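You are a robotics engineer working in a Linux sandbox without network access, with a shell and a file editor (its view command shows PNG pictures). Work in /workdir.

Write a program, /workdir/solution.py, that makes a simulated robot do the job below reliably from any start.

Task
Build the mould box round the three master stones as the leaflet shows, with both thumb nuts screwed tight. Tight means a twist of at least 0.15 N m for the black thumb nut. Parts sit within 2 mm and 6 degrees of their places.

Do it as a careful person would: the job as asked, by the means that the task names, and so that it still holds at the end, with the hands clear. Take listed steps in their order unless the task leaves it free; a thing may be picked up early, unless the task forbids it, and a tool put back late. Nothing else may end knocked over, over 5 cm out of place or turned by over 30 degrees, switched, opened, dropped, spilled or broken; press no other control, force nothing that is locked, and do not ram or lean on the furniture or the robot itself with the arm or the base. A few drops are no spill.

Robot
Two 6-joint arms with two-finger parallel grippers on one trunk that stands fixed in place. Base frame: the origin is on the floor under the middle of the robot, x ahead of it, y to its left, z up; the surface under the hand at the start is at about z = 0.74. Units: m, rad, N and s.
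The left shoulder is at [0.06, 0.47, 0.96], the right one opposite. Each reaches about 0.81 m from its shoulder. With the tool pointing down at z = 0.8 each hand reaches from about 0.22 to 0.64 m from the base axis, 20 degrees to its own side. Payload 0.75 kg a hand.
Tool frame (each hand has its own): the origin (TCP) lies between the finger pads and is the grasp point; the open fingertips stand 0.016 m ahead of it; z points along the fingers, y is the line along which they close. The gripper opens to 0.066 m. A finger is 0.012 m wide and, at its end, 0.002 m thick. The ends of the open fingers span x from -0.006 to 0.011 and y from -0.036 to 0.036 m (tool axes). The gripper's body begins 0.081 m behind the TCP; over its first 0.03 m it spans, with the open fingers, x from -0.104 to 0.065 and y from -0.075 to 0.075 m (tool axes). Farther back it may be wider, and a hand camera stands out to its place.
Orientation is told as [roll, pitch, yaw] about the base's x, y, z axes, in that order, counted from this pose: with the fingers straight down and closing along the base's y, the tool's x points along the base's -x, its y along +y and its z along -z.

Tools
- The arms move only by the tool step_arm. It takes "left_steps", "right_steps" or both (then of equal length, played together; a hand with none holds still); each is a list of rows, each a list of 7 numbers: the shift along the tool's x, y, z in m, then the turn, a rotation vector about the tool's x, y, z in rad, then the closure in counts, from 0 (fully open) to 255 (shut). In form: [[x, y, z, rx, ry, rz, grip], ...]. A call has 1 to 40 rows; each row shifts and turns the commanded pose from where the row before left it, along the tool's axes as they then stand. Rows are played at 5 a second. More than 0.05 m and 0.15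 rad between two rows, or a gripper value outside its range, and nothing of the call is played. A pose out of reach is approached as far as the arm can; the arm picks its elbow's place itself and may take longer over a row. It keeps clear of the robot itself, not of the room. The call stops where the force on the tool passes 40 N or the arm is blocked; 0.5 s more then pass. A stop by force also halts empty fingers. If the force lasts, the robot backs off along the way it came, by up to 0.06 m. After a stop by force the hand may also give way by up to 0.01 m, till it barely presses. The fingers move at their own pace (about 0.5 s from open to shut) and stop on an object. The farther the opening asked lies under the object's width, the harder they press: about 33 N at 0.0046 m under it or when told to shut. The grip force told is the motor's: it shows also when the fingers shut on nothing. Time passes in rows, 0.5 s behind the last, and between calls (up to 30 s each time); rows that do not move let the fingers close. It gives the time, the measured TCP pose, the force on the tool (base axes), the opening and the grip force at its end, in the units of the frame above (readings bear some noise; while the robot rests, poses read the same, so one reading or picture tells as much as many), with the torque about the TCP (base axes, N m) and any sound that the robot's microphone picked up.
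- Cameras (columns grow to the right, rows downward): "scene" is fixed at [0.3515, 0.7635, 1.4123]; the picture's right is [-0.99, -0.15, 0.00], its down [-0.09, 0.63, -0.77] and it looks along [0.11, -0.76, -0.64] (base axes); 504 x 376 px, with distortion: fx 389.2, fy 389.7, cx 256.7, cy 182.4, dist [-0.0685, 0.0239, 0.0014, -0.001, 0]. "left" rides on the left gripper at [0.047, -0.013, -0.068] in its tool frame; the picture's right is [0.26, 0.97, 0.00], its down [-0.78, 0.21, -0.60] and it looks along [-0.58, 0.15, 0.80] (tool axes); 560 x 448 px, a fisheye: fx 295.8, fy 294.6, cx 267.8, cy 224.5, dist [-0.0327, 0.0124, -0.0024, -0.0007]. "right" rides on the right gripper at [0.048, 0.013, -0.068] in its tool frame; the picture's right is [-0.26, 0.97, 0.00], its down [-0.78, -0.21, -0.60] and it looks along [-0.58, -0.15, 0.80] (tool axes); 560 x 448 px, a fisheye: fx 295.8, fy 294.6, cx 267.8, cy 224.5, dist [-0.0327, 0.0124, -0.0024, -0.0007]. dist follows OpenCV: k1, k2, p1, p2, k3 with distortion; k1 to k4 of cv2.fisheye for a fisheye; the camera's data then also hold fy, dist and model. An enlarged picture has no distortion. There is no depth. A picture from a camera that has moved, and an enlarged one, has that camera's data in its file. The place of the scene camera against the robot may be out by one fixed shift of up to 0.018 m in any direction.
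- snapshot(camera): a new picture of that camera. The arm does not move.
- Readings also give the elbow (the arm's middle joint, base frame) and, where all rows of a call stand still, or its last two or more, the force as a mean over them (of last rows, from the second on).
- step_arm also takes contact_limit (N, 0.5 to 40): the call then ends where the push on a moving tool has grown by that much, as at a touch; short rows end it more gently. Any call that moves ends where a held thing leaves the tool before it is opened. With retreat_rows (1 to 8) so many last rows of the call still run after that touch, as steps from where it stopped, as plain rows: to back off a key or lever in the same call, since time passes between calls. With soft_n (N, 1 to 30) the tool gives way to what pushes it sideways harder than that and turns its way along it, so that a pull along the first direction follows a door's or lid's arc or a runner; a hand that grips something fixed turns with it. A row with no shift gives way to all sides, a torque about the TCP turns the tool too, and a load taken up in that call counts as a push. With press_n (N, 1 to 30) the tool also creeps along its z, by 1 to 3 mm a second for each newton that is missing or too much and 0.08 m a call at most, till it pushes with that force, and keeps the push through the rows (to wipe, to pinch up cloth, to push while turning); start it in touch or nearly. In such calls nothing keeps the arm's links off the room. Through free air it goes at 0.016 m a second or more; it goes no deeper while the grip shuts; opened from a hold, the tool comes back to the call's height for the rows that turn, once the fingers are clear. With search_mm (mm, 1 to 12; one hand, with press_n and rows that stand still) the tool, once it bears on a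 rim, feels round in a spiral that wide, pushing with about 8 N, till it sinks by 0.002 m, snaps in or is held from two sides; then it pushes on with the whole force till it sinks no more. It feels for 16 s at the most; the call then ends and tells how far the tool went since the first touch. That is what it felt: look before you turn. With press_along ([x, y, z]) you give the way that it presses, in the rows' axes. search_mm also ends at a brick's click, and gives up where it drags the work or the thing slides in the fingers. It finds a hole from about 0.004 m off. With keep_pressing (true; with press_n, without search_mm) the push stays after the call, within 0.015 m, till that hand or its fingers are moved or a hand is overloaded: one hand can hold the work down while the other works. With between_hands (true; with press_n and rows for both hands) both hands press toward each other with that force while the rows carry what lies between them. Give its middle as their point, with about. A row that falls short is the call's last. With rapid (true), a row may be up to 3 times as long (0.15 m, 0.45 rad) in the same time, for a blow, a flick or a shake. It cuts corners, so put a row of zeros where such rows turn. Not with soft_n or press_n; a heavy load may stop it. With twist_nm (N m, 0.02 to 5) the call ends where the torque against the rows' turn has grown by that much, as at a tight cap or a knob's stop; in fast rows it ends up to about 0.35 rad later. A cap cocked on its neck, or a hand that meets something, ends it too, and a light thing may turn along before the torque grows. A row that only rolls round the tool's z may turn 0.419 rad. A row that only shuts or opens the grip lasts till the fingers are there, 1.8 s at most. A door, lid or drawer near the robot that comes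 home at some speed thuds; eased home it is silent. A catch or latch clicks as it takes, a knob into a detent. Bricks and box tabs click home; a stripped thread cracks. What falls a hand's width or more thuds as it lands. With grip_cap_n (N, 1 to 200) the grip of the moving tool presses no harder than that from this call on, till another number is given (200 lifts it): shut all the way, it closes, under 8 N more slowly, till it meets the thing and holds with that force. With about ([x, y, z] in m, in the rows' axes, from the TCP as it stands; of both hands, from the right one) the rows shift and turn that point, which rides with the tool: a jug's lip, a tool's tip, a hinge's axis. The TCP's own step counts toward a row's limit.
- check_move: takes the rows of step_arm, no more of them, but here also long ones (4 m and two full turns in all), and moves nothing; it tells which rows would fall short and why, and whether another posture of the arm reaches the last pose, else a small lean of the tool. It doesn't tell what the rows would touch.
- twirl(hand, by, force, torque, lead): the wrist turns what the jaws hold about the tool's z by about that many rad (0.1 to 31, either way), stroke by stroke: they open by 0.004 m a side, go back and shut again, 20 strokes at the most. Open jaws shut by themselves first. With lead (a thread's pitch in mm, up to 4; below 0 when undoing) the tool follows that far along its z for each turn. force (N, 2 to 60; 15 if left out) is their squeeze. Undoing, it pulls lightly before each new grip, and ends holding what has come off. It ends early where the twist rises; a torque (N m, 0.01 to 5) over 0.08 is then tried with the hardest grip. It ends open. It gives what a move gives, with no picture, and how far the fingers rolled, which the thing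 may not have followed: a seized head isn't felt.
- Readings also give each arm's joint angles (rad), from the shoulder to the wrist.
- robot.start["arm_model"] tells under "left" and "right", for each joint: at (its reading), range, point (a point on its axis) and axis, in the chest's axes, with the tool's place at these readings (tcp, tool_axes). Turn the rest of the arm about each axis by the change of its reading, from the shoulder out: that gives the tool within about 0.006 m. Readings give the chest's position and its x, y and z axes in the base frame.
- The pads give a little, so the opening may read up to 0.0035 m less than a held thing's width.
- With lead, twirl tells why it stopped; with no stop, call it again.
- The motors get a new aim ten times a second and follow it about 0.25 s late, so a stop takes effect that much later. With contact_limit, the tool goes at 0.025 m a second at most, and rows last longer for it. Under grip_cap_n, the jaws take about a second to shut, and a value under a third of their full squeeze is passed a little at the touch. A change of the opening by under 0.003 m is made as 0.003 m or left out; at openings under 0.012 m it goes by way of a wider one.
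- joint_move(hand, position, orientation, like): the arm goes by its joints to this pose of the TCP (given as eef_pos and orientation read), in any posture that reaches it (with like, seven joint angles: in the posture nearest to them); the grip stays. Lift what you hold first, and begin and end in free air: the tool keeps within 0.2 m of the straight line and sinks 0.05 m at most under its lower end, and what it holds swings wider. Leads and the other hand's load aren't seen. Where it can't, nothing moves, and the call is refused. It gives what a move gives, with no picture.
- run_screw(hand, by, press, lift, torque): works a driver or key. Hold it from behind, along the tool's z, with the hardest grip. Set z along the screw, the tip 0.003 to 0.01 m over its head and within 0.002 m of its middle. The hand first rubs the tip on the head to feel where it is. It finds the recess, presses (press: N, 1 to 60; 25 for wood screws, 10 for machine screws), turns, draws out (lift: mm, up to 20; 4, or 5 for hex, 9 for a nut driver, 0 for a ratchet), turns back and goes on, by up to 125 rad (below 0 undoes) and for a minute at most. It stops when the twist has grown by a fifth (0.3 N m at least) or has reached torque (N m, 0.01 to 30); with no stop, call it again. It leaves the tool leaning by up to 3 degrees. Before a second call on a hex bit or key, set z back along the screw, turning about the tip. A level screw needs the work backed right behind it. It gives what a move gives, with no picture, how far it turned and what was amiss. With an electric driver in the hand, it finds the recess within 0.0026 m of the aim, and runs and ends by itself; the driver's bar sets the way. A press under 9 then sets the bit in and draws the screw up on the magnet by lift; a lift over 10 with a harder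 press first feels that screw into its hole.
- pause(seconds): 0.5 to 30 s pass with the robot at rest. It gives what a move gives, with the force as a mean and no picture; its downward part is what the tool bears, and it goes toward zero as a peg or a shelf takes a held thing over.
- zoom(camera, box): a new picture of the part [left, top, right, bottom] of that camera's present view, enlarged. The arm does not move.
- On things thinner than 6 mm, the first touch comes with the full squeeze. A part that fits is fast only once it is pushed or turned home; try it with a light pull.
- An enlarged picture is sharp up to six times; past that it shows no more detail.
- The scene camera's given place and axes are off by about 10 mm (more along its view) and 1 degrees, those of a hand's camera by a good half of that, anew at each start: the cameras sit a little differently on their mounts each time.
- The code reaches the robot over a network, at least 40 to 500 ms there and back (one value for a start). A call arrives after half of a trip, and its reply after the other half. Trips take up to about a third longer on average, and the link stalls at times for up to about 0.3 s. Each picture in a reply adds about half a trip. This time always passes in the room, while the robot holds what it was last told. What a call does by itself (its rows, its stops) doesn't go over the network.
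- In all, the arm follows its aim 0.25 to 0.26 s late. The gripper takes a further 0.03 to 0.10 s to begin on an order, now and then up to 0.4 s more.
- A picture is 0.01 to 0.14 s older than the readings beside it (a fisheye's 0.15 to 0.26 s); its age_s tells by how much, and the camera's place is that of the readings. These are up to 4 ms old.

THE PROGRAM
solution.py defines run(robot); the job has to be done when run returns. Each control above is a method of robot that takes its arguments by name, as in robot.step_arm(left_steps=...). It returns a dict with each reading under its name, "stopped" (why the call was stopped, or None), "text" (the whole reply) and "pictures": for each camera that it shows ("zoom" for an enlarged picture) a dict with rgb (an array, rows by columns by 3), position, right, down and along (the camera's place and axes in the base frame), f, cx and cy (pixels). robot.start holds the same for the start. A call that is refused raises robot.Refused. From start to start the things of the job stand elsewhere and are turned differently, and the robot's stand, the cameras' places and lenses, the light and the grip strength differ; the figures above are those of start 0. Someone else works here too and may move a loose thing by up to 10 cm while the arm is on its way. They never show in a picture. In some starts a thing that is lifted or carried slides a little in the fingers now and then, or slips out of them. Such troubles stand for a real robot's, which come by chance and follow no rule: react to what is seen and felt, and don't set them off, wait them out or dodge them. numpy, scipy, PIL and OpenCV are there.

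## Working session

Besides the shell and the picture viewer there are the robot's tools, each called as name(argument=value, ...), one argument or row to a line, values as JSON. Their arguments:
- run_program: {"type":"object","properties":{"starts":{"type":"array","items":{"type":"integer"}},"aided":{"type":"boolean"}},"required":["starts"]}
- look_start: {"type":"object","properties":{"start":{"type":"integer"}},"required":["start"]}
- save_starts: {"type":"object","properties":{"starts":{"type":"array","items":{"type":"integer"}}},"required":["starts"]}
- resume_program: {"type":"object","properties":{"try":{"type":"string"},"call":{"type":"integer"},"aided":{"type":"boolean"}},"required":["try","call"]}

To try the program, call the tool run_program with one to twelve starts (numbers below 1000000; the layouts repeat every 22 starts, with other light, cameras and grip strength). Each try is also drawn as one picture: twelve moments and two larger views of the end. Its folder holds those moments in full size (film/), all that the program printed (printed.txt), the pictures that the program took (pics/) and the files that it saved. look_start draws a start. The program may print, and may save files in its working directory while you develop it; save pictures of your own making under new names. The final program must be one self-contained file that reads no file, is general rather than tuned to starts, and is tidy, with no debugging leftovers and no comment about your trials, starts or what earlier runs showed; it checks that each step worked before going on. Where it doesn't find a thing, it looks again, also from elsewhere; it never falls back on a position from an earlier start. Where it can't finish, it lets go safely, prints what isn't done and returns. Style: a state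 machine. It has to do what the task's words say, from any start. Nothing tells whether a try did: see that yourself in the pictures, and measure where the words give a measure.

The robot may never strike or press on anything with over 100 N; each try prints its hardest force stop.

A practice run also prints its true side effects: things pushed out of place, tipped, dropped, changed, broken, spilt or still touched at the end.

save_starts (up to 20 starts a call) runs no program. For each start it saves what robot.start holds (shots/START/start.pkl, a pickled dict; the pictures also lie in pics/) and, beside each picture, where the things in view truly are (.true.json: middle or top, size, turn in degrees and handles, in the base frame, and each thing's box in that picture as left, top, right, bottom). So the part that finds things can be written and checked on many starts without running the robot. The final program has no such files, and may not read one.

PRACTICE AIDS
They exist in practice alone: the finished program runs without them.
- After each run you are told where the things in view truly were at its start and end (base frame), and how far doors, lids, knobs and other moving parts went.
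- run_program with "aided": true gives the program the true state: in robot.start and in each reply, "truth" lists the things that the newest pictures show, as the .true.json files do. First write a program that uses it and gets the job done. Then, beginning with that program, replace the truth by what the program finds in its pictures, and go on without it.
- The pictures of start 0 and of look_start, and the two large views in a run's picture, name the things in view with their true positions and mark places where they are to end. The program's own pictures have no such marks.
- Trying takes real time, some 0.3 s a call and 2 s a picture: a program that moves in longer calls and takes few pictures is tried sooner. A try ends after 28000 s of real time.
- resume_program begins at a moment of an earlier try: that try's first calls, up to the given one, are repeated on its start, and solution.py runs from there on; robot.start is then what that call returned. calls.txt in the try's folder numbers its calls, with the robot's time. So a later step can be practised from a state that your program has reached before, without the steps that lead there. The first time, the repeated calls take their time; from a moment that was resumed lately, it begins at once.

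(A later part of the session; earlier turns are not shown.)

```bash
cd /workdir; cat src/g_arm.py src/i_rig.py src/f_calib.py
```

```text
# ---------------------------------------------------------------- moving an arm

ROW_SHIFT, ROW_TURN = 0.045, 0.14


class Arm:
    """One arm: what it last read, where it is told to be, the play of its joints and what it holds."""

    def __init__(self, start, side, link, calibration):
        self.side, self.link, self.calibration = side, link, calibration
        self.sign = 1 if side == "left" else -1
        self.read = read_pose(start, side)
        self.take(start)
        self.aim, self.opening = self.read, FULL_OPENING
        self.nominal_mount = inv(self.read) @ View(start["pictures"][side]).told
        self.extra_sag, self.extra_drag, self.sag_doubt = np.zeros(6), np.zeros(6), np.full(6, 3e-3 ** 2)
        self.part = self.grip = None
        self.synced, self.parked, self.finger_fits = False, False, 0

    def take(self, reply):
        self.width = reply[self.side + "_width"]
        self.torque = np.array(reply[self.side + "_ft_torque"])
        self.q = np.array(reply[self.side + "_joint angles"])[USED_JOINTS] * self.link.signs
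        self.take_pose(read_pose(reply, self.side))

    def take_pose(self, read):
        change = between(self.read, read)
        self.calibration.moved(self.side, norm(change[:3]) + 0.1 * norm(change[3:]))
        self.read, fine = read, self.link.inverse(read)
        if np.abs(fine - self.q).max() < 0.03:
            self.q = fine

    @property
    def tool(self):
        return self.calibration.tool(self.side, self.q, self.read)

    def camera(self, x=None):
        calibration = self.calibration
        return calibration.tool(self.side, self.q, self.read, x) @ calibration.mount(self.side, self.nominal_mount, x)

    def joints_for(self, T):
        return self.calibration.joints_for(self.side, T)

    def pose_at(self, q):
        return self.calibration.tool(self.side, q, self.link.forward(q))

    def play(self, q):
        """How far each joint sags from its command, and how far friction holds it back."""
        torque = self.link.weight_torque(q, self.part.kind.mass if self.part else 0)
        sag = np.array([0, 3.5, 4, 0.4, -1.3, 0]) + np.array([0, 2.7, 1, 10, 7, 0]) * torque
        drag = np.array([3, 12, 3.5, 3.7, 4.5, 2.7]) + np.array([0, 1.1, 1.2, 3, 7, 0]) * np.abs(torque)
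        return sag * 1e-3 + self.extra_sag, np.maximum(drag * 1e-3 + self.extra_drag, 1e-3)

    def learn(self, start, goal, way):
        """Corrects sag and friction by where a free move came to rest."""
        miss = np.clip(self.q - goal, -0.012, 0.012)
        self.sag_doubt = np.minimum(self.sag_doubt + 0.6e-3 ** 2 + norm(goal - start) * 3e-3 ** 2, 3e-3 ** 2)
        gain = np.abs(way) * self.sag_doubt / (self.sag_doubt + 3e-3 ** 2)
        self.extra_sag = np.clip(self.extra_sag + gain * miss, -0.015, 0.015)
        self.extra_drag = np.clip(self.extra_drag - 0.15 * way * miss, -0.008, 0.012)
        self.sag_doubt *= 1 - gain

    def command(self, q, way):
        """The pose to ask for, so that joints which move in the given ways come to rest at q."""
        sag, drag = self.play(q)
        return self.link.forward(q - sag + drag * way)

    def rows(self, T):
        """As many rows as it takes to get the commanded pose to T."""
        start, twist, rows = self.aim, between(self.aim, T), []
        count = int(max(norm(twist[:3]) / ROW_SHIFT, norm(twist[3:]) / ROW_TURN)) + 1
        for i in range(count):
            aim = nudged(start, twist * (i + 1) / count)
            step, self.aim = inv(self.aim) @ aim, aim
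            rows.append([*step[:3, 3].tolist(), *rotvec(step[:3, :3]).tolist(), 255 * (1 - self.opening / FULL_OPENING)])
        return rows

    def rows_through(self, path):
        """Rows through the joint readings of a path, with the play taken up beforehand and let out after."""
        ways = np.clip(np.diff(np.vstack([self.q, path]), axis=0) / 0.0007, -1, 1)
        rows = self.rows(self.command(self.q, 0.8 * ways[0]))
        for q, way in zip(path, ways):
            rows += self.rows(self.command(q, way))
        return rows + self.rows(self.aim) + self.rows(self.command(path[-1], 0)), ways[-1]

# ---------------------------------------------------------------- the robot as a whole


class Setback(Exception):
    """A step didn't work out, and the job has to be looked at afresh."""


class Rig:
    """Both arms and their cameras."""

    def __init__(self, robot):
        self.robot = robot
        links = {side: Linkage(robot.start, side) for side in SIDES}
        self.calibration = Calibration(links)
        self.arms = [Arm(robot.start, side, links[side], self.calibration) for side in SIDES]

    def other(self, arm):
        return self.arms[arm is self.arms[0]]

    def take(self, reply):
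        for arm in self.arms:
            arm.take(reply)
        return reply

    def play(self, arm, rows, **options):
        for first in range(0, len(rows), 40):
            reply = self.take(self.robot.step_arm(**{arm.side + "_steps": rows[first:first + 40]}, **options))
            if reply["stopped"]:
                log("STOPPED", reply["stopped"], reply["text"][-300:])  #D
                arm.aim = arm.command(arm.q, 0)
                arm.synced = False
                raise Setback(f"the {arm.side} arm was stopped")

    def follow(self, arm, path, free=True):
        """Moves through joint readings; a free move also teaches the play of the joints."""
        if np.isnan(path).any():
            raise Setback(f"the {arm.side} arm can't reach there")
        start = arm.q
        rows, way = arm.rows_through(path)
        self.play(arm, rows)
        if free:
            arm.learn(start, path[-1], way)

    def line(self, arm, *goals, free=True, pace=12 * MM):
        """Moves the tool in straight lines through poses."""
        tools, start = [], arm.tool
        for goal in goals:
            twist = between(start, goal)
            count = int(max(norm(twist[:3]) / pace, norm(twist[3:]) / 0.08)) + 1
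            tools += [nudged(start, twist * (i + 1) / count) for i in range(count)]
            start = goal
        self.follow(arm, arm.joints_for(np.array(tools)), free)

    def set_fingers(self, arm, opening, **options):
        arm.opening = float(opening)
        self.play(arm, arm.rows(arm.aim) + arm.rows(arm.aim), **options)

    def sync(self, arm):
        """Makes the commanded pose known by a move by joints to where the arm stands."""
        T = arm.command(arm.q, 0)
        angles = Rotation.from_matrix(T[:3, :3] @ TOOL_DOWN).as_euler("xyz")
        self.take(self.robot.joint_move(hand=arm.side, position=T[:3, 3].tolist(), orientation=angles.tolist()))
        arm.aim, arm.synced = T, True

    def picture(self, arm, box=None):
        """The view of a hand's camera, or an enlarged part of it."""
        if box is None:
            view = View(self.robot.snapshot(camera=arm.side)["pictures"][arm.side])
        else:
            view = View(self.robot.zoom(camera=arm.side, box=[int(b) for b in box])["pictures"]["zoom"])
        arm.take_pose(view.told @ inv(arm.nominal_mount))
        view.cam = arm.camera()
        return view

    def correct(self, arm, view, things, hiders, seen_at, slack, least):
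        """Corrects the calibration by where things show; seen_at(state) is where their frame would seem to be."""
        calibration, eye = self.calibration, view.cam[:3, 3]
        frame = seen_at(calibration.x)
        anchor = shifted(frame, eye - frame[:3, 3])
        offset = inv(frame) @ anchor
        cov = calibration.doubt(lambda x: between(anchor, seen_at(x) @ offset), arm.side)
        fit = fit_edges(view, things, [], hiders, eye, cov * 1.5 + slack, spacing=4.0)
        fit.taken = fit.count >= 40 and fit.score > least
        if fit.taken:
            found = nudged(anchor, fit.twist)
            info = np.linalg.inv(np.linalg.inv(fit.info + np.eye(6)) + slack)
            calibration.update(lambda x: between(found, seen_at(x) @ offset), arm.side, info)
        view.cam = arm.camera()
        return fit

    def locate(self, arm, view, things, hiders):
        """Corrects the calibration by a picture of things that are one with the base."""
        view.cam = expected = arm.camera()
        return self.correct(arm, view, things, hiders, lambda x: expected @ inv(arm.camera(x)) @ self.calibration.base(x),
                            spread(0.1, 0.03), 0.35)

    def align_fingers(self, arm, view):
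        """Corrects the camera's mount by where the fingers show."""
        view.cam = expected = arm.camera()
        fit = self.correct(arm, view, fingers(arm.tool, arm.width), [],
                           lambda x: expected @ inv(self.calibration.mount(arm.side, arm.nominal_mount, x)), spread(0.6, 0.25), 0.5)
        arm.finger_fits += fit.taken
        log("fingers", arm.side, fit)  #D

# ---------------------------------------------------------------- where hands and cameras truly are


class Calibration:
    """Kalman filter over the base's place and over what each arm's readings leave out.

    The state holds the base's x, y and yaw, and for each arm the offsets of its joints, the shift of its
    foot, the error of its camera's mount and an error of the tool's pose that fades as the arm moves on.
    """

    JOINTS, FOOT, MOUNT, PASSING, SIZE = slice(0, 6), slice(6, 9), slice(9, 15), slice(15, 21), 21
    PASSING_COV = spread(0.7, 0.15)

    def __init__(self, links):
        self.links = links
        arm = np.r_[np.array([20, 20, 20, 45, 40, 45]) * 1e-3, np.full(3, 3 * MM), np.array([4.5, 3, 6]) * MM,
                    np.full(3, 0.4 * DEG), np.sqrt(np.diag(self.PASSING_COV))]
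        self.x = np.zeros(3 + 2 * self.SIZE)
        self.P = np.diag(np.r_[0.05, 0.05, 0.1, arm, arm] ** 2)

    def span(self, side, part=slice(0, SIZE)):
        first = 3 + self.SIZE * SIDES.index(side)
        return slice(first + part.start, first + part.stop)

    def base(self, x=None):
        x = self.x if x is None else x
        return pose([x[0], x[1], BASE_TOP], about_z(x[2]))

    def doubt_base(self, shift, turn):
        self.P[:3, :3] += np.diag([shift, shift, turn]) ** 2

    def tool(self, side, q, read, x=None):
        """True tool pose for the joint angles and the pose that are read."""
        own = (self.x if x is None else x)[self.span(side)]
        link = self.links[side]
        T = link.forward(q + own[self.JOINTS]) @ inv(link.forward(q)) @ read
        return nudged(shifted(T, own[self.FOOT]), own[self.PASSING])

    def joints_for(self, side, T):
        """Joint readings at which the tool truly has this pose."""
        own = self.x[self.span(side)]
        q = self.links[side].inverse(shifted(nudged(T, -own[self.PASSING]), -own[self.FOOT]))
        return q - own[self.JOINTS]

    def mount(self, side, nominal, x=None):
        return nudged(nominal, (self.x if x is None else x)[self.span(side, self.MOUNT)])

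    def moved(self, side, distance):
        """Lets the passing error fade after the tool has gone some distance."""
        keep, own = np.exp(-distance / 0.15), self.span(side, self.PASSING)
        self.x[own] *= keep
        self.P[own] *= keep
        self.P[:, own] *= keep
        self.P[own, own] += self.PASSING_COV * (1 - keep ** 2)

    def slopes(self, measure, side):
        """Derivatives of measure(state) by the states of the base and of one arm."""
        H, here = np.zeros((6, len(self.x))), measure(self.x)
        for i in np.r_[0:3, self.span(side)]:
            H[:, i] = (measure(self.x + 1e-5 * (np.arange(len(self.x)) == i)) - here) / 1e-5
        return H

    def doubt(self, measure, side):
        H = self.slopes(measure, side)
        return H @ self.P @ H.T

    def update(self, miss, side, info):
        """Takes in that miss(state) should be zero, with this information."""
        prior = self.x
        for _ in range(3):
            H = self.slopes(miss, side)
            gain = self.P @ H.T @ np.linalg.solve(np.eye(6) + info @ H @ self.P @ H.T, info)
            last, self.x = self.x, prior - gain @ (miss(self.x) + H @ (prior - self.x))
            if np.abs(self.x - last).max() < 2e-3:
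                break
        self.P = self.P - gain @ H @ self.P
        self.P = (self.P + self.P.T) / 2
```

```bash
cd /workdir; cat src/m_skills.py
```

```text
# ---------------------------------------------------------------- the moves that the job is made of

HAND_BOX = (120, 40, 420, 340)
KEPT_GRIP, SLID_GRIP = spread(0.4, 0.5), spread((3, 0.6, 3), (1.2, 6, 1.2))


def squared(grip):
    """A part's pose in the tool's frame, once the pads have centred it and turned it to face them."""
    axis = np.cross(grip[:3, 1], Y)
    turn = pose(FINGERTIP, rot(unit(axis) * np.arcsin(min(norm(axis), 1)))) @ pose(-FINGERTIP)
    grip = turn @ grip
    return shifted(grip, -grip[1, 3] * Y)


def misfit(kind, T, goal):
    """How far the foot of a part at T is to the side of where it belongs, and the least and most that it is above."""
    a, b, h = kind.half
    foot = np.array([[0, 0, -h]]) if kind is CONE else ring(a, b, -h, 8)
    off = apply(T, foot) - apply(alike(kind, goal, T), foot)
    return float(np.hypot(*off[:, :2].T).max()), float(off[:, 2].min()), float(off[:, 2].max())


def tipped(kind, goal, end, height, inward, rise, sway=0.0, swing=0.0):
    """A part near its place: one end of its foot is up, inward and aside; the other is `rise` higher and `swing` aside."""
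    length, pivot = 2 * kind.half[0], np.array([end * kind.half[0], 0, -kind.half[2]])
    R = about_z(swing * MM / length) @ about_y(end * rise * MM / length)
    return goal @ pose(pivot + np.array([-end * inward, sway, height]) * MM, R) @ pose(-pivot)


class Hands:
    """Travelling, looking, taking hold and letting go."""

    def __init__(self, rig, bench):
        self.rig, self.bench = rig, bench

    def travel(self, arm, tool):
        """Takes the tool to a pose through free air."""
        if not arm.synced:
            self.rig.sync(arm)
        goal = arm.joints_for(tool)
        path = None if np.isnan(goal).any() else free_path(arm, goal, self.bench.things(), self.rig.other(arm))
        if path is None:
            raise Setback(f"the {arm.side} arm finds no free way")
        arm.parked = False
        self.rig.follow(arm, path)

    def park(self, arm):
        if not arm.parked:
            self.travel(arm, natural(arm, [0.28, 0.42 * arm.sign, 1.0]))
            arm.parked = True

    def visit(self, arm, tool):
        """Gets the other arm out of the way and travels."""
        self.park(self.rig.other(arm))
        self.travel(arm, tool)

    def look(self, arm, point, distance, lean=0.0, turn=0.0):
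        """A picture of a point with the fingers open, or None if the arm can't get a view of it."""
        tool = vantage(arm, point, distance, self.bench.things(), lean * DEG, turn * DEG)
        if tool is None:
            return None
        arm.opening = FULL_OPENING
        self.visit(arm, tool)
        view = self.rig.picture(arm)
        if arm.finger_fits < 2:
            self.rig.align_fingers(arm, view)
        return view

    def close_up(self, arm, view, T, kind):
        """An enlarged picture round a part that shows in a view."""
        pixels = view.project(apply(T, kind.shape.corners))
        half = np.clip(0.7 * np.ptp(pixels, axis=0).max() + 15, 70, 150)
        middle = np.clip((pixels.min(0) + pixels.max(0)) / 2, half, np.array([view.width, view.height]) - half)
        return self.rig.picture(arm, np.r_[middle - half, middle + half])

    def sight(self, arm, part, view, cov):
        """Measures where a part lies that is not held; tells whether it showed."""
        views = [view] if part.kind in WALLS else [view, self.close_up(arm, view, part.T, part.kind)]
        hiders = self.bench.things([part]) + self.bench.hand_things(arm)
        T, score = refine(views, part, hiders, part.T[:3, 3], turned(cov, part.T[:3, :3]))
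        log("sight", part.kind.name, between(part.T, T) * UNITS, score)  #D
        if score > 0.3:
            part.T = T
        truth(self.bench, part.kind, part.T)  #D
        return score > 0.3

    def check_hold(self, arm):
        """Makes sure that the fingers still stand as far apart as the part is wide."""
        part = arm.part
        if not -5 * MM < arm.width - part.kind.width < 4 * MM:
            arm.part = None
            self.bench.lose(part, arm.tool[:3, 3])
            raise Setback(f"the {part.kind.name} is not in the fingers")

    def gauge(self, arm, fresh=False):
        """Measures where the base is and how the part sits in the fingers."""
        self.check_hold(arm)
        views = [self.rig.picture(arm), self.rig.picture(arm, HAND_BOX)]
        located = self.bench.locate(arm, views[0])
        views[1].cam = arm.camera() @ inv(views[0].told) @ views[1].told
        tool, hiders = arm.tool, self.bench.things() + fingers(arm.tool, arm.width)
        kept, slid = (refine(views, Thing(arm.part.shape, tool @ grip), hiders, apply(tool, FINGERTIP), turned(cov, tool[:3, :3]))
                      for grip, cov in ((arm.grip, KEPT_GRIP), (squared(arm.grip), SLID_GRIP)))
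        log("gauge", between(arm.grip, inv(tool) @ kept[0]) * UNITS, kept[1], between(arm.grip, inv(tool) @ slid[0]) * UNITS, slid[1])  #D
        T, score = slid if slid[1] > kept[1] + (0 if fresh else 0.035) else kept
        if score > 0.25:
            arm.grip = inv(tool) @ T
        truth(self.bench, arm.part.kind, tool @ arm.grip)  #D
        return located, views

    def settle(self, arm, goal, within):
        """Brings the held part to a pose, in as many short moves as the joints' friction makes necessary."""
        for _ in range(4):
            self.rig.line(arm, goal @ inv(arm.grip))
            aside, low, high = misfit(arm.part.kind, arm.tool @ arm.grip, goal)
            log("settle", np.array([aside, low, high]) * 1e3)  #D
            if aside < within and low > -1.2 * MM and high < 2.5 * MM:
                break

    def press(self, arm, poses, depth=4 * MM):
        """Takes the held part through poses while the shoulder alone aims that much lower."""
        path = arm.joints_for(np.array(poses) @ inv(arm.grip))
        path[1:, 1] += depth / norm((arm.tool[:3, 3] - arm.link.shoulder)[:2])
        self.rig.follow(arm, path, free=False)

    def height(self, arm, goal):
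        """How far the held part's foot is above its place, at its highest."""
        return misfit(arm.part.kind, arm.tool @ arm.grip, goal)[2]

    def heel_in(self, arm, goal, sway):
        """Sets one end of the held part into its hollow, slides it to the hollow's end and lowers the other."""
        kind, held_at = arm.part.kind, inv(arm.grip)
        lead = apply(held_at, FINGERTIP if kind in WALLS else arm.nominal_mount[:3, 3])[0]
        end = min((1, -1), key=lambda end: arm.link.strain(arm.joints_for(tipped(kind, goal, end, 5, 3, 7) @ held_at))
                  - 0.5 * end * np.sign(lead))
        at = partial(tipped, kind, goal, end)
        self.settle(arm, at(7.5, 3, 7), 0.8 * MM)
        wag = np.array([0, 0.5, 1, 0.5, 0, -0.5, -1, -0.5, 0]) * sway
        self.press(arm, [at(5, 3, 7), at(1, 3, 7), at(1, 3, 7)], 0)
        log("  dip", np.array(misfit(kind, arm.tool @ arm.grip, goal)) * 1e3)  #D
        if sway:
            self.press(arm, [at(1, 3, 7, aside) for aside in wag], 1 * MM)
            log("  wag", np.array(misfit(kind, arm.tool @ arm.grip, goal)) * 1e3)  #D
        self.press(arm, [at(1, 1, 7), at(0.5, -1, 7), at(0, -1, 4.5), *(at(0, -1, 3, 0, aside) for aside in wag[:9 if sway else 1]), goal], 2 * MM)
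        log("  heel", np.array(misfit(kind, arm.tool @ arm.grip, goal)) * 1e3)  #D

    def feel_in(self, arm, goal, rim, radii):
        """Presses the held part on a rim, and circles there until it sinks; tells whether it did."""
        T = shifted(goal, (rim - MM) * Z)
        for radius in radii:
            circle = [shifted(T, point) for point in ring(radius * MM, radius * MM, 0, 8)] if radius else []
            self.press(arm, [T, T, *circle, *circle[:1], T])
            log("  feel", radius, np.array(misfit(arm.part.kind, arm.tool @ arm.grip, goal)) * 1e3)  #D
            if self.height(arm, goal) < rim - 2.5 * MM:
                return True
        return False

    def push_home(self, arm, goal):
        """Takes the held part straight down to its place and presses it there."""
        height = self.height(arm, goal)
        self.press(arm, [shifted(goal, h * Z) for h in np.r_[np.arange(height, 0, -4 * MM), 0, 0]], 3 * MM)
        log("  home", np.array(misfit(arm.part.kind, arm.tool @ arm.grip, goal)) * 1e3)  #D

    def let_go(self, arm, opening):
        """Takes the push off, opens the fingers and lifts them clear."""
        self.rig.play(arm, arm.rows(arm.command(arm.q, 0)))
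        self.rig.set_fingers(arm, opening)
        part, arm.part = arm.part, None
        if part:
            part.T = arm.tool @ arm.grip
        self.rig.line(arm, raised(arm.tool, 0.045))
```

```bash
cd /workdir; cat src/n_job.py src/k_bench.py
```

```text
# ---------------------------------------------------------------- the job

# Where the hands look first: a point in the base's frame on the hand's own side, distance, lean and turn.
SURVEY = (((0, 0.05), 0.24, 20, -20), ((-0.12, 0.08), 0.24, 0, 40), ((-0.09, 0.33), 0.24, 0, -20), ((0.06, 0.37), 0.24, 20, 20))


class Job:
    """The state machine: each state does one thing, checks it and returns the state that follows."""

    def __init__(self, robot):
        self.rig = Rig(robot)
        self.bench = Bench(self.rig)
        self.hands = Hands(self.rig, self.bench)
        self.random = np.random.default_rng(0)
        self.leg, self.setbacks, self.sweeps = None, 0, 0

    def run(self, state):
        while state:
            checkpoint(self, state)  #D
            try:
                state = state()
            except (Setback, self.rig.robot.Refused) as setback:
                log("SETBACK", setback)  #D
                self.setbacks += 1
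                state = self.recover if self.setbacks < 6 else None

    def find_base(self):
        """Looks for the base from above with each hand."""
        rig, bench = self.rig, self.bench
        for y, arm in product((0.12, 0.0, 0.2), rig.arms):
            self.hands.visit(arm, natural(arm, [0.36, y * arm.sign, 1.0], 0, 30 * DEG * arm.sign))
            view = rig.picture(arm)
            rig.align_fingers(arm, view)
            view.blind |= dark_areas(view)
            clearness, place = search_base(view)
            log("base", clearness, place)  #D
            if clearness > 0.25:
                rig.calibration.x[:3] = place
                bench.lay_out()
                if bench.locate(arm, view, whole_kit=True):
                    return self.survey
        raise Setback("the base is not to be seen")

    def survey(self):
        """Looks the bench over with each hand, which also tells how the arms' readings are off."""
        bench = self.bench
        for arm in self.rig.arms:
            for (x, y), distance, lean, turn in (((0, 0.03), 0.33, 0, 0), *SURVEY):
                view = self.hands.look(arm, apply(bench.base, [x, y * arm.sign, 0]), distance, lean, turn * arm.sign)
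                if view and bench.locate(arm, view, whole_kit=True) and distance < 0.3:
                    bench.scan(arm, view, LOOSE_KINDS)
        return self.choose

    def choose(self):
        """Picks the next carry of the first step that isn't done."""
        bench = self.bench
        if bench.missing() and bench.unseen.any():
            return self.search
        seats = next((step for step in bench.steps if not all(map(bench.occupant, step))), None)
        if seats is None:
            return self.tighten
        self.leg = next_leg(bench, seats, self.random)
        if self.leg:
            return self.approach
        log("NO WAY")  #D
        return None

    def search(self):
        """Looks at the likeliest place for a missing part."""
        bench = self.bench
        point = bench.next_cell()
        for arm in sorted(self.rig.arms, key=lambda arm: -arm.sign * point[1] - 0.1 * (not arm.parked)):
            view = self.hands.look(arm, point, 0.24, self.random.uniform(0, 25), self.random.uniform(-50, 50))
            if view:
                bench.locate(arm, view)
                bench.scan(arm, view, LOOSE_KINDS)
                break
        return self.choose

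    def approach(self):
        """Goes over the part and makes sure that it lies as the carry was planned."""
        leg, bench = self.leg, self.bench
        arm, part, kind = leg.arm, leg.part, leg.part.kind
        log("leg", arm.side, kind.name, leg.start, "to", leg.station.seat and leg.station.seat.name, leg.hold)  #D
        arm.opening = kind.opening
        self.hands.visit(arm, raised(leg.start @ leg.hold, 0.045))
        view = self.rig.picture(arm)
        bench.locate(arm, view)
        if kind in LOOSE_KINDS and not part.seat:
            bench.scan(arm, view, [each for each in LOOSE_KINDS if each.material == kind.material])
        if part.T is not None and not self.hands.sight(arm, part, view, spread(2, (2, 2, 3))):
            bench.lose(part, part.T[:3, 3])
        if part.T is None:
            return self.choose
        planned, leg.start = leg.start, alike(kind, part.T, leg.start)
        change = between(planned, leg.start)
        return self.choose if norm(change[:3]) > 10 * MM or norm(change[3:]) > 12 * DEG else self.grasp

    def grasp(self):
        """Takes the part and lifts it."""
        leg, rig = self.leg, self.rig
        arm, part = leg.arm, leg.part
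        tool = leg.start @ leg.hold
        rig.line(arm, raised(tool, 0.03), tool)
        if norm(between(arm.tool, tool)[:3]) > 1.5 * MM:
            rig.line(arm, tool)
        log("grasp", between(tool, arm.tool) * UNITS)  #D
        rig.set_fingers(arm, 0)
        log("width", arm.width * 1e3)  #D
        arm.part, arm.grip = part, squared(inv(arm.tool) @ leg.start)
        part.T = part.seat = None
        part.tries += 1
        self.hands.check_hold(arm)
        rig.line(arm, raised(arm.tool, 0.05))
        self.hands.gauge(arm, fresh=True)
        return self.carry

    def carry(self):
        """Brings the part over its place, turned so that the arm does best with the hold that it has."""
        leg, bench = self.leg, self.bench
        arm, kind, station = leg.arm, leg.part.kind, leg.station
        place = bench.seat_pose(station.seat) if station.seat else station.T
        cost = hold_costs(arm, kind, place, inv(arm.grip)[None], bench.things())[0]
        if not np.isfinite(cost.min()):
            cost = hold_costs(arm, kind, place, leg.hold[None], bench.things())[0]
        leg.goal = place @ kind.turns[cost.argmin()]
        height = (station.seat.rims[0] if station.seat else 0) + 0.018
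        self.hands.visit(arm, shifted(leg.goal, height * Z) @ inv(arm.grip))
        return self.insert if station.seat else self.lay_down

    def lay_down(self):
        """Leaves the part on the board for another hold."""
        arm, part = self.leg.arm, self.leg.part
        self.hands.gauge(arm)
        self.rig.line(arm, shifted(self.leg.goal, -1.5 * MM * Z) @ inv(arm.grip), free=False)
        self.hands.let_go(arm, part.kind.opening)
        part.sureness = 0.0
        return self.choose

    def insert(self):
        """Works the part into its seat, measuring afresh before each go."""
        leg, bench, hands = self.leg, self.bench, self.hands
        arm, kind, seat = leg.arm, leg.part.kind, leg.station.seat
        for attempt in range(10):
            self.rig.calibration.doubt_base(1 * MM, 0.3 * DEG)
            hands.gauge(arm, fresh=attempt > 1)
            goal = alike(kind, bench.seat_pose(seat), leg.goal)
            aside, low, high = misfit(kind, arm.tool @ arm.grip, goal)
            log("INSERT", attempt, np.array([aside, low, high]) * 1e3, between(goal, arm.tool @ arm.grip) * UNITS)  #D
            if high < 2.5 * MM and aside < 3 * MM:
                return self.release
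            rim = max((rim for rim in seat.rims if rim < high + 2.5 * MM), default=0)
            if not rim:
                hands.push_home(arm, goal)
            elif kind in STONES or kind is LONG:
                hands.heel_in(arm, goal, 1.5 * (kind is LONG or attempt > 0))
                if hands.height(arm, goal) < rim - 2.5 * MM or hands.feel_in(arm, goal, rim, (2,)):
                    hands.push_home(arm, goal)
            else:
                hands.settle(arm, shifted(goal, (rim + 2.5 * MM) * Z), 0.5 * MM)
                if low < rim + 8 * MM and hands.feel_in(arm, goal, rim, (0, 1.2, 2.2)) and rim == seat.rims[-1]:
                    hands.push_home(arm, goal)
        raise Setback(f"the {kind.name} doesn't go in")

    def release(self):
        """Lets the part go and looks whether it sits."""
        leg, bench = self.leg, self.bench
        arm, part, seat = leg.arm, leg.part, leg.station.seat
        self.hands.let_go(arm, part.kind.opening)
        self.rig.calibration.doubt_base(0.4 * MM, 0.15 * DEG)
        view = self.rig.picture(arm)
        part.T = alike(part.kind, bench.seat_pose(seat), part.T)
        bench.locate(arm, view)
        part.T = alike(part.kind, bench.seat_pose(seat), part.T)
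        if not self.hands.sight(arm, part, view, spread(1.5, (3, 3, 1))):
            bench.lose(part, part.T[:3, 3])
            return self.choose
        aside, low, high = misfit(part.kind, part.T, bench.seat_pose(seat))
        log("VERIFY", seat.name, np.array([aside, low, high]) * 1e3, tilt_of(part.T) / DEG)  #D
        if aside < 2.5 * MM and high < 2.5 * MM:
            part.seat, part.local, part.tries = seat, inv(bench.base) @ part.T, 0
        return self.choose

    def tighten(self):
        for arm in self.rig.arms:
            self.hands.park(arm)
        return None

    def recover(self):
        for arm in self.rig.arms:
            if not arm.parked:
                if arm.part:
                    return None
                self.hands.let_go(arm, max(arm.width, 0.03))
        return self.choose if self.bench.board is not None else self.find_base


def run(robot):
    job = Job(robot)
    job.run(job.find_base)

# ---------------------------------------------------------------- what is known of the bench


class Seat:
    """Where a part belongs on the base, and the heights over that place at which it meets a rim."""

    def __init__(self, kind, name, place, rims, yaw=0.0):
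        self.kind, self.name, self.rims = kind, name, np.array(rims) * MM
        self.local = pose(place, about_z(yaw))


def all_seats():
    """The seats, step by step in the leaflet's order."""
    ends = ("left", "right")
    return [[Seat(kind, kind.name, [0, y, 4 * MM], [5]) for kind, (_, _, y) in zip(STONES, RECESSES.values())],
            [Seat(CONE, f"cone of the {name} stone", [0, y, 18.7 * MM], [13.3]) for name, (_, _, y) in RECESSES.items()],
            [Seat(LONG, f"{name} long wall", [x, 0, 20 * MM], [5], np.pi / 2)
             for name, x in (("far", GROOVE_X), ("near", -GROOVE_X))],
            [Seat(CROSS, f"cross wall {i + 1}", [0, y, 22.5 * MM], [45, 22.5]) for i, y in enumerate(NOTCHES[::-1])],
            [Seat(NUT, f"{name} thumb nut", [0, y, 59 * MM], [6]) for name, y in zip(ends, (STUD_Y, -STUD_Y))]]


class Part:
    """A part of the kit: its pose, unless it is lost or held, and the seat that it is in."""

    def __init__(self, kind):
        self.kind, self.shape = kind, kind.shape
        self.T = self.seat = self.local = None
        self.sureness, self.tries, self.tight = 0.0, 0, False


def alike(kind, T, reference):
    """Of the poses in which a part looks as it does at T, the one nearest to the reference."""
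    if kind is NUT and T[:3, 2] @ reference[:3, 2] < 0:
        T = T @ pose(rotation=about_x(np.pi))
    M = T[:3, :3].T @ reference[:3, :3]
    angle = np.arctan2(M[1, 0] - M[0, 1], M[0, 0] + M[1, 1])
    return T @ pose(rotation=about_z(angle if kind.round else np.pi * np.round(angle / np.pi)))


def refine(views, thing, hiders, pivot, cov):
    """Fits one thing's pose to pictures in turn; gives the pose and the share of its edges that showed."""
    T, scores = thing.T, []
    for view in views:
        fit = fit_edges(view, [Thing(thing.shape, T)], [], hiders, pivot, cov, spacing=3.0)
        keep(view, fit)  #D
        if fit.count >= 20:
            scores.append(fit.score)
        if fit.count >= 20 and fit.score > 0.25:
            T = nudged(pose(pivot), fit.twist) @ pose(-pivot) @ T
            pivot = pivot + fit.twist[:3]
            cov = np.linalg.inv(np.linalg.inv(cov) + fit.info / 4)
    return T, float(np.mean(scores)) if scores else 0.0


# Points over the work area, in the board's frame, by which the search keeps track of what it has seen.
CELLS = np.array(list(product(np.arange(-0.19, 0.16, 0.038), np.arange(-0.54, 0.55, 0.04), [2 * MM])))


class Bench:
    """The base, the board and the parts, as the cameras have shown them."""

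    def __init__(self, rig):
        self.rig, self.board = rig, None
        self.steps = all_seats()
        self.parts = [Part(seat.kind) for step in self.steps for seat in step]
        self.unseen, self.focus = np.ones(len(CELLS), bool), None

    @property
    def base(self):
        return self.rig.calibration.base()

    def of_kind(self, kind):
        return [part for part in self.parts if part.kind is kind]

    def occupant(self, seat):
        return next((part for part in self.parts if part.seat is seat), None)

    def missing(self):
        return [part for part in self.parts if part.T is None and all(arm.part is not part for arm in self.rig.arms)]

    def lose(self, part, near):
        """Notes that a part isn't where it was, so that the search starts afresh round that place."""
        part.T = part.seat = None
        self.unseen[:], self.focus = True, apply(inv(self.board), near)

    def next_cell(self):
        """The likeliest place for a missing part that hasn't been looked at."""
        cost = 3 * np.linalg.norm(CELLS[:, :2] - np.clip(CELLS[:, :2], BOARD_LOW, BOARD_HIGH), axis=1)
        if self.focus is not None:
            cost += np.linalg.norm(CELLS - self.focus, axis=1)
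        else:
            cost -= 0.01 * (self.unseen & (np.linalg.norm(CELLS[:, None] - CELLS, axis=2) < 0.08)).sum(1)
        index = np.where(self.unseen, cost, np.inf).argmin()
        self.unseen[index] = False
        return apply(self.board, CELLS[index])

    def lay_out(self):
        """Takes the board to lie square under the base, with the walls in their racks."""
        self.board = self.base
        for kind, racks in ((LONG, LONG_RACKS), (CROSS, CROSS_RACKS)):
            for part, place in zip(self.of_kind(kind), racks):
                part.T = self.board @ pose([*place, kind.half[2] - BASE_HEIGHT])

    def slabs(self):
        return [Thing(BOARD_SHAPE, self.board), Thing(BASE_SHAPE, self.base)]

    def things(self, without=()):
        """Everything on the table whose place is known."""
        if self.board is None:
            return []
        for part in self.parts:
            if part.seat:
                part.T = self.base @ part.local
        room = [Thing(thing.shape, self.board @ thing.T) for thing in ROOM] + [TRUNK]
        return self.slabs() + room + [part for part in self.parts if part.T is not None and part not in without]

    def hand_things(self, arm):
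        tool = arm.tool
        return fingers(tool, arm.width) + ([Thing(arm.part.shape, tool @ arm.grip)] if arm.part else [])

    def seat_pose(self, seat):
        """Where a seat truly is, going by the parts that form it."""
        local = seat.local.copy()
        seated = [part for part in self.parts if part.seat]
        if seat.kind is CONE:
            for stone in seated:
                if stone.kind in STONES and abs(stone.local[1, 3] - local[1, 3]) < 0.02:
                    local[:2, 3] = stone.local[:2, 3]
        walls = [part.local for part in seated if part.kind is LONG]
        if seat.kind is CROSS and walls:
            local[:2, 3] += np.clip(np.mean([apply(wall, [0, 0, 0.015])[:2] for wall in walls], 0), -MM, MM)
        return self.base @ local

    def locate(self, arm, view, whole_kit=False):
        """Corrects the calibration by the base and what sits in it; tells whether the base showed."""
        things = self.things()
        anchors = things[1:2] + [part for part in self.parts if part.seat and part.kind is not NUT]
        if whole_kit:
            anchors += things[:1] + [part for part in self.parts if part.kind in WALLS]
        fit = self.rig.locate(arm, view, anchors, [t for t in things if t not in anchors] + self.hand_things(arm))
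        log("locate", fit, self.rig.calibration.x[:3] * 1e3)  #D
        keep(view, fit)  #D
        if whole_kit:
            self.lay_out()
        return fit.taken

    def colours(self, arm, view, without):
        other = self.rig.other(arm)
        scene = self.things(without) + self.hand_things(arm)
        return Colours(view, scene, self.board, limb_balls(other.link, other.q, other.width)), scene

    def scan(self, arm, view, kinds):
        """Brings the loose parts of these kinds up to date with a picture; gives those that it showed."""
        held = [each.part for each in self.rig.arms]
        loose = [part for part in self.parts if part.kind in kinds and not part.seat and part not in held]
        colours, scene = self.colours(arm, view, loose)
        for part in loose:
            if part.T is not None:
                _, mean, share = colours.backing(part.kind, part.T)
                if share > 0.6 and mean < -0.3:
                    self.lose(part, part.T[:3, 3])
        if kinds == LOOSE_KINDS:
            self.unseen &= ~colours.in_plain_view(apply(self.board, CELLS))
        shown = []
        for kind, T, sureness in find_parts(colours, {part.kind for part in loose}, scene, self.slabs()) if loose else ():
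            log("found", kind.name, T, sureness)  #D
            rivals = [part for part in loose if part.T is not None and part not in shown
                      and part.kind.material == kind.material and norm(part.T[:3, 3] - T[:3, 3]) < 0.02]
            if any(part.sureness > sureness and part.kind is not kind for part in rivals):
                continue
            free = [part for part in loose if part.kind is kind and part not in shown]
            part = min(free, key=lambda p: (p not in rivals, p.T is not None, p.sureness), default=None)
            if part is None or part.T is not None and part.sureness > sureness * (1.3 if part in rivals else 1):
                continue
            for rival in rivals:
                rival.T = None
            part.T, part.sureness = T, sureness
            shown.append(part)
        return shown
```

```bash
cd /workdir; cat src/l_plan.py src/j_space.py
```

```text
# ---------------------------------------------------------------- planning

SURE_GAP, LEAST_GAP = 8 * MM, 2 * MM
LEG_COST, SEAT_COST, NO_WAY = 2.0, 1.5, 1e3


def natural(arm, position, lean=0.0, turn=0.0):
    """A tool pose that leans away from the shoulder, or in a direction turned from that."""
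    return pose(position, about_z(heading(np.asarray(position) - arm.link.shoulder) + turn) @ about_y(-lean) @ TOOL_DOWN)


def raised(tools, height):
    """Tool poses lifted as nearly upward as the open fingers allow."""
    closing = tools[..., :3, 1]
    lifted = tools.copy()
    lifted[..., :3, 3] += height * unit(Z - closing * closing[..., 2:])
    return lifted


def hold_costs(arm, kind, T, holds, things):
    """What it costs an arm to take or set down a part at T, for each hold and each turn that leaves it alike."""
    tools = (T @ kind.turns)[None] @ holds[:, None]
    cost = ramp(np.abs(tools[..., 2, 1]), 0, 0.65) + ramp(-tools[..., 2, 2], 0.75, 0.35)
    for height, weight in ((0, 1), (0.05, 0.2)):
        cost = cost + weight * arm.link.strain(arm.joints_for(raised(tools, height)))
    open_ = np.isfinite(cost)
    balls = hand_balls(kind.opening)
    gap = np.min([gaps(carry(raised(tools[open_], height), balls), things) for height in (0, 0.01, 0.022, 0.04)], 0)
    gap[:, balls[:, 2] > 10 * MM] += 3 * MM
    cost[open_] += 2 * ramp(gap.min(1), SURE_GAP, LEAST_GAP)
    own = gaps(carry(shifted(holds, Z), BODY_BALLS), [Thing(kind.shape, pose(Z))]).min(1)
    return cost + ramp(own, SURE_GAP, LEAST_GAP)[:, None]


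class Station:
    """A pose at which a part can rest, with what each hold of each arm costs there."""

    def __init__(self, bench, kind, T, seat=None, without=()):
        self.kind, self.T, self.seat = kind, T, seat
        self.things = bench.things([*without, bench.occupant(seat)] if seat else without)
        self.tables = np.array([hold_costs(arm, kind, T, kind.holds, self.things) for arm in bench.rig.arms])
        self.costs = self.tables.min(2)


class Leg:
    """One carry: the arm, the part, the tool's pose on the part, the part's pose as taken, and where it goes."""

    def __init__(self, arm, part, hold, start, station):
        self.arm, self.part, self.hold, self.start, self.station = arm, part, hold, start, station


def free_spots(bench, kind):
    """Poses at which a part can be laid on the board between the base and the robot."""
    if kind in WALLS:
        return []
    if kind is CONE:
        turns = [about_z(angle * DEG) @ about_y(79 * DEG) for angle in range(0, 360, 45)]
    else:
        turns = [about_z(angle * DEG) for angle in ((0,) if kind.round else (0, 30, 60, 90, 120, 150))]
    things, spots = bench.things(), []
    for y in np.arange(-0.16, 0.17, 0.04):
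        for R in turns:
            place = apply(bench.board, [-0.128, y, 0])[:2]
            T = resting_poses(kind, bench.board[:3, :3] @ R, place, bench.slabs()[:1])[0]
            if gaps(carry(shifted(T, 9 * MM * Z), load_balls(kind, pose())), things).min() > 6 * MM:
                spots.append(T)
    return spots


def relays(bench, kind, seats):
    """Stations at which one hand can leave a part for another hold."""
    empty = [seat for seat in seats if seat.kind is kind and kind is not NUT and not bench.occupant(seat)]
    return ([Station(bench, kind, bench.seat_pose(seat), seat) for seat in empty]
            + [Station(bench, kind, T) for T in free_spots(bench, kind)])


def cheapest_way(start, goal, stops, hold_cost):
    """The cost of the best chain of carries from one station to another, and its first arm, hold and stop."""
    stations = [start, goal] + [stop for stop in stops if stop.seat is None or stop.seat is not goal.seat]
    costs = np.array([station.costs for station in stations])
    legs = costs[:, None] + costs[None] + hold_cost
    links = legs.min((2, 3)) + LEG_COST + SEAT_COST * np.array([station.seat is not None for station in stations])
    rest = np.where(np.arange(len(stations)) == 1, 0, np.inf)
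    for _ in range(3):
        rest = np.minimum(rest, (links + rest).min(1))
    total = links[0] + rest
    stop = 1 + total[1:].argmin()
    return total[stop], *np.unravel_index(legs[0, stop].argmin(), legs.shape[2:]), stations[stop]


def next_leg(bench, seats, random):
    """Shares the parts out among the seats of a step and gives the carry to do now, the hardest first."""
    best = -1.0, None
    for kind in dict.fromkeys(seat.kind for seat in seats if not bench.occupant(seat)):
        own = [seat for seat in seats if seat.kind is kind]
        parts = [part for part in bench.of_kind(kind) if part.T is not None and not (kind is NUT and part.seat)]
        own = [seat for seat in own if not (kind is NUT and bench.occupant(seat))]
        bench.things()
        starts = [Station(bench, kind, part.T, without=[part]) for part in parts]
        goals = [Station(bench, kind, bench.seat_pose(seat), seat) for seat in own]
        biases = [kind.hold_costs + random.random((2, len(kind.holds))) * min(0.7 * part.tries, 3) for part in parts]
        stops, ways, costs = None, {}, np.zeros((len(parts), len(own)))
        for (i, part), (j, seat) in product(enumerate(parts), enumerate(own)):
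            if part.seat is not seat:
                ways[i, j] = cheapest_way(starts[i], goals[j], [], biases[i])
                if ways[i, j][0] > 7:
                    stops = relays(bench, kind, seats) if stops is None else stops
                    ways[i, j] = cheapest_way(starts[i], goals[j], stops, biases[i])
                costs[i, j] = min(ways[i, j][0], NO_WAY)
        log("costs", kind.name, costs)  #D
        for i, j in zip(*linear_sum_assignment(costs)):
            if not bench.occupant(own[j]) and best[0] < costs[i, j] < NO_WAY:
                _, arm, hold, station = ways[i, j]
                start = parts[i].T @ kind.turns[starts[i].tables[arm, hold].argmin()]
                best = costs[i, j], Leg(bench.rig.arms[arm], parts[i], kind.holds[hold], start, station)
    return best[1]


def eased(start, goal):
    """Joint readings along a straight way that begins and ends slowly."""
    count = int(np.abs((goal - start) / [0.07, 0.07, 0.09, 0.13, 0.13, 0.13]).max() * 1.4) + 1
    share = np.arange(1, count + 1) / count
    return start + (goal - start) * (share - 0.45 * np.sin(2 * np.pi * share) / (2 * np.pi))[:, None]


def free_path(arm, goal, things, other):
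    """Joint readings from here to the goal that clear everything, with the shoulder raised as far as it takes."""
    balls = hand_balls(max(arm.width, arm.opening))
    if arm.part:
        balls = np.vstack([balls, load_balls(arm.part.kind, arm.grip)])
    limbs = limb_balls(other.link, other.q, other.width)

    def clearance(path):
        tools = np.array([arm.pose_at(q) for q in path])
        near = [ball_gap(limb_balls(arm.link, q, arm.width), limbs) - 0.01 for q in path[::3]]
        return min(gaps(carry(tools, balls), things).min(), *near)

    due = min(0.016, clearance([arm.q]) - MM, clearance([goal]) - MM)
    best = -np.inf, None
    for before, after in ((0, 0), (0.07, 0.07), (0.14, 0.14), (0.22, 0.22), (0.35, 0.15), (0.15, 0.35), (0.4, 0.4)):
        corners = [arm.q, arm.q - before * np.eye(6)[1], goal - after * np.eye(6)[1], goal]
        path = np.vstack([eased(a, b) for a, b in zip(corners, corners[1:]) if a is arm.q or norm(a - b)])
        gap = clearance(np.vstack([path, (path[1:] + path[:-1]) / 2]))
        if gap >= due:
            return path
        best = max(best, (gap, path), key=lambda each: each[0])
    return best[1] if best[0] > min(due, 3 * MM) else None


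def vantage(arm, point, distance, things, lean=0.0, turn=0.0):
    """A tool pose whose camera has a clear view of a point, leaning and turned about as wished; or None."""
    ray = about_y(-12 * DEG) @ Z
    offset = arm.nominal_mount[:3, 3] + ray * distance
    wishes = np.array(list(product(np.arange(-25, 51, 12.5), np.arange(-80, 81, 20)))) * DEG
    tools = np.array([natural(arm, point, *wish) @ pose(-offset) for wish in wishes])
    cost = arm.link.strain(arm.joints_for(tools)) + (((wishes - [lean, turn]) / [0.3, 0.6]) ** 2).sum(1)
    cost += ramp(gaps(carry(tools, hand_balls(FULL_OPENING)), things).min(1), 0.019, 0.012)
    return tools[cost.argmin()] if np.isfinite(cost.min()) else None

# ---------------------------------------------------------------- room to move


def finger_balls():
    """Balls (x, y, z, radius) that fill the finger on the +y side, its tip's pad on the plane y = 0."""
    profile = np.array([[-70, -21, 21, 5.5, 27], [-55, -27, 29, 5.5, 26], [-35, -21, 20, 5, 23],
                        [-20, -14, 18.6, 3.5, 16.5], [0, -6.6, 12.7, 1.5, 7.5], [16, -1.3, 8.5, 0, 2.4]])
    balls = []
    for z in (14.7, 11, 6, 0, -7, -15, -24, -34, -45, -56, -68):
        low, high, inner, outer = (np.interp(z, profile[:, 0], column) for column in profile[:, 1:].T)
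        radius = (outer - inner) / 2
        balls += [(x, inner + radius, z, radius) for x in np.linspace(low + radius, high - radius, 3)]
    return np.array(balls) * MM


FINGER_BALLS = finger_balls()
BODY_BALLS = np.array([(x, y, -93, 18) for x in (-22, 4) for y in (-60, -36, -12, 12, 36, 60)]
                      + [(48, y, -86, 19) for y in (-14, 0, 14)] + [(25, 0, -105, 22)]
                      + [(x, y, -117, 22) for x in (-55, -95) for y in (-20, 20)]
                      + [(0, 0, z, 40) for z in (-135, -165, -200)]) * MM


def hand_balls(opening):
    finger = FINGER_BALLS + [0, opening / 2, 0, 0]
    return np.vstack([finger, finger * [1, -1, 1, 1], BODY_BALLS])


def load_balls(kind, grip):
    """Small balls along the outside of a part that sits at `grip` in the tool's frame."""
    a, b, h = kind.half
    if kind in WALLS:
        points = np.vstack([polyline([[-a, 0, z], [a, 0, z]], pitch=10 * MM)[0] for z in (b - h, h - b)])
    else:
        points = np.vstack([ring(a - 3 * MM, b - 3 * MM, z, 12) for z in (3 * MM - h, h - 3 * MM)])
    return np.c_[apply(grip, points), np.full(len(points), 3 * MM)]


def carry(tools, balls):
    """The balls as they lie for each of the tool poses."""
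    centres = balls[:, :3] @ np.swapaxes(tools[..., :3, :3], -1, -2) + tools[..., None, :3, 3]
    return np.concatenate([centres, np.broadcast_to(balls[:, 3:], centres.shape[:-1] + (1,))], -1)


def gaps(balls, things, far=0.02):
    """How far each ball is from the table and the things, up to `far`."""
    flat = balls.reshape(-1, 4)
    gap = np.minimum(flat[:, 2] - flat[:, 3] - TABLE_Z, far)
    low, high = (flat[:, :3] + sign * (flat[:, 3:] + far) for sign in (-1, 1))
    for thing in things:
        corners = apply(thing.T, thing.shape.corners)
        near = np.flatnonzero(low[:, 2] < corners[:, 2].max())
        near = near[(low[near] < corners.max(0)).all(1) & (high[near] > corners.min(0)).all(1)]
        if len(near):
            local, radius = apply(inv(thing.T), flat[near, :3]), flat[near, 3]
            for solid in thing.shape.solids:
                close = np.flatnonzero((np.abs(local - solid.middle) - solid.half).max(1) < radius + far)
                gap[near[close]] = np.minimum(gap[near[close]], solid.distance(local[close]) - radius[close])
    return gap.reshape(balls.shape[:-1])


def limb_balls(link, q, opening):
    """Balls that fill a whole arm and its hand."""
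    T, joints, _ = link.frames(q)
    bones = np.vstack([np.linspace(joints[1], joints[2], 5), np.linspace(joints[2], joints[4], 6)])
    return np.vstack([np.c_[bones, np.full(len(bones), 0.045)], carry(T, hand_balls(opening))])


def ball_gap(some, others):
    distance = np.linalg.norm(some[:, None, :3] - others[:, :3], axis=2)
    return float((distance - some[:, 3:] - others[:, 3]).min())
```

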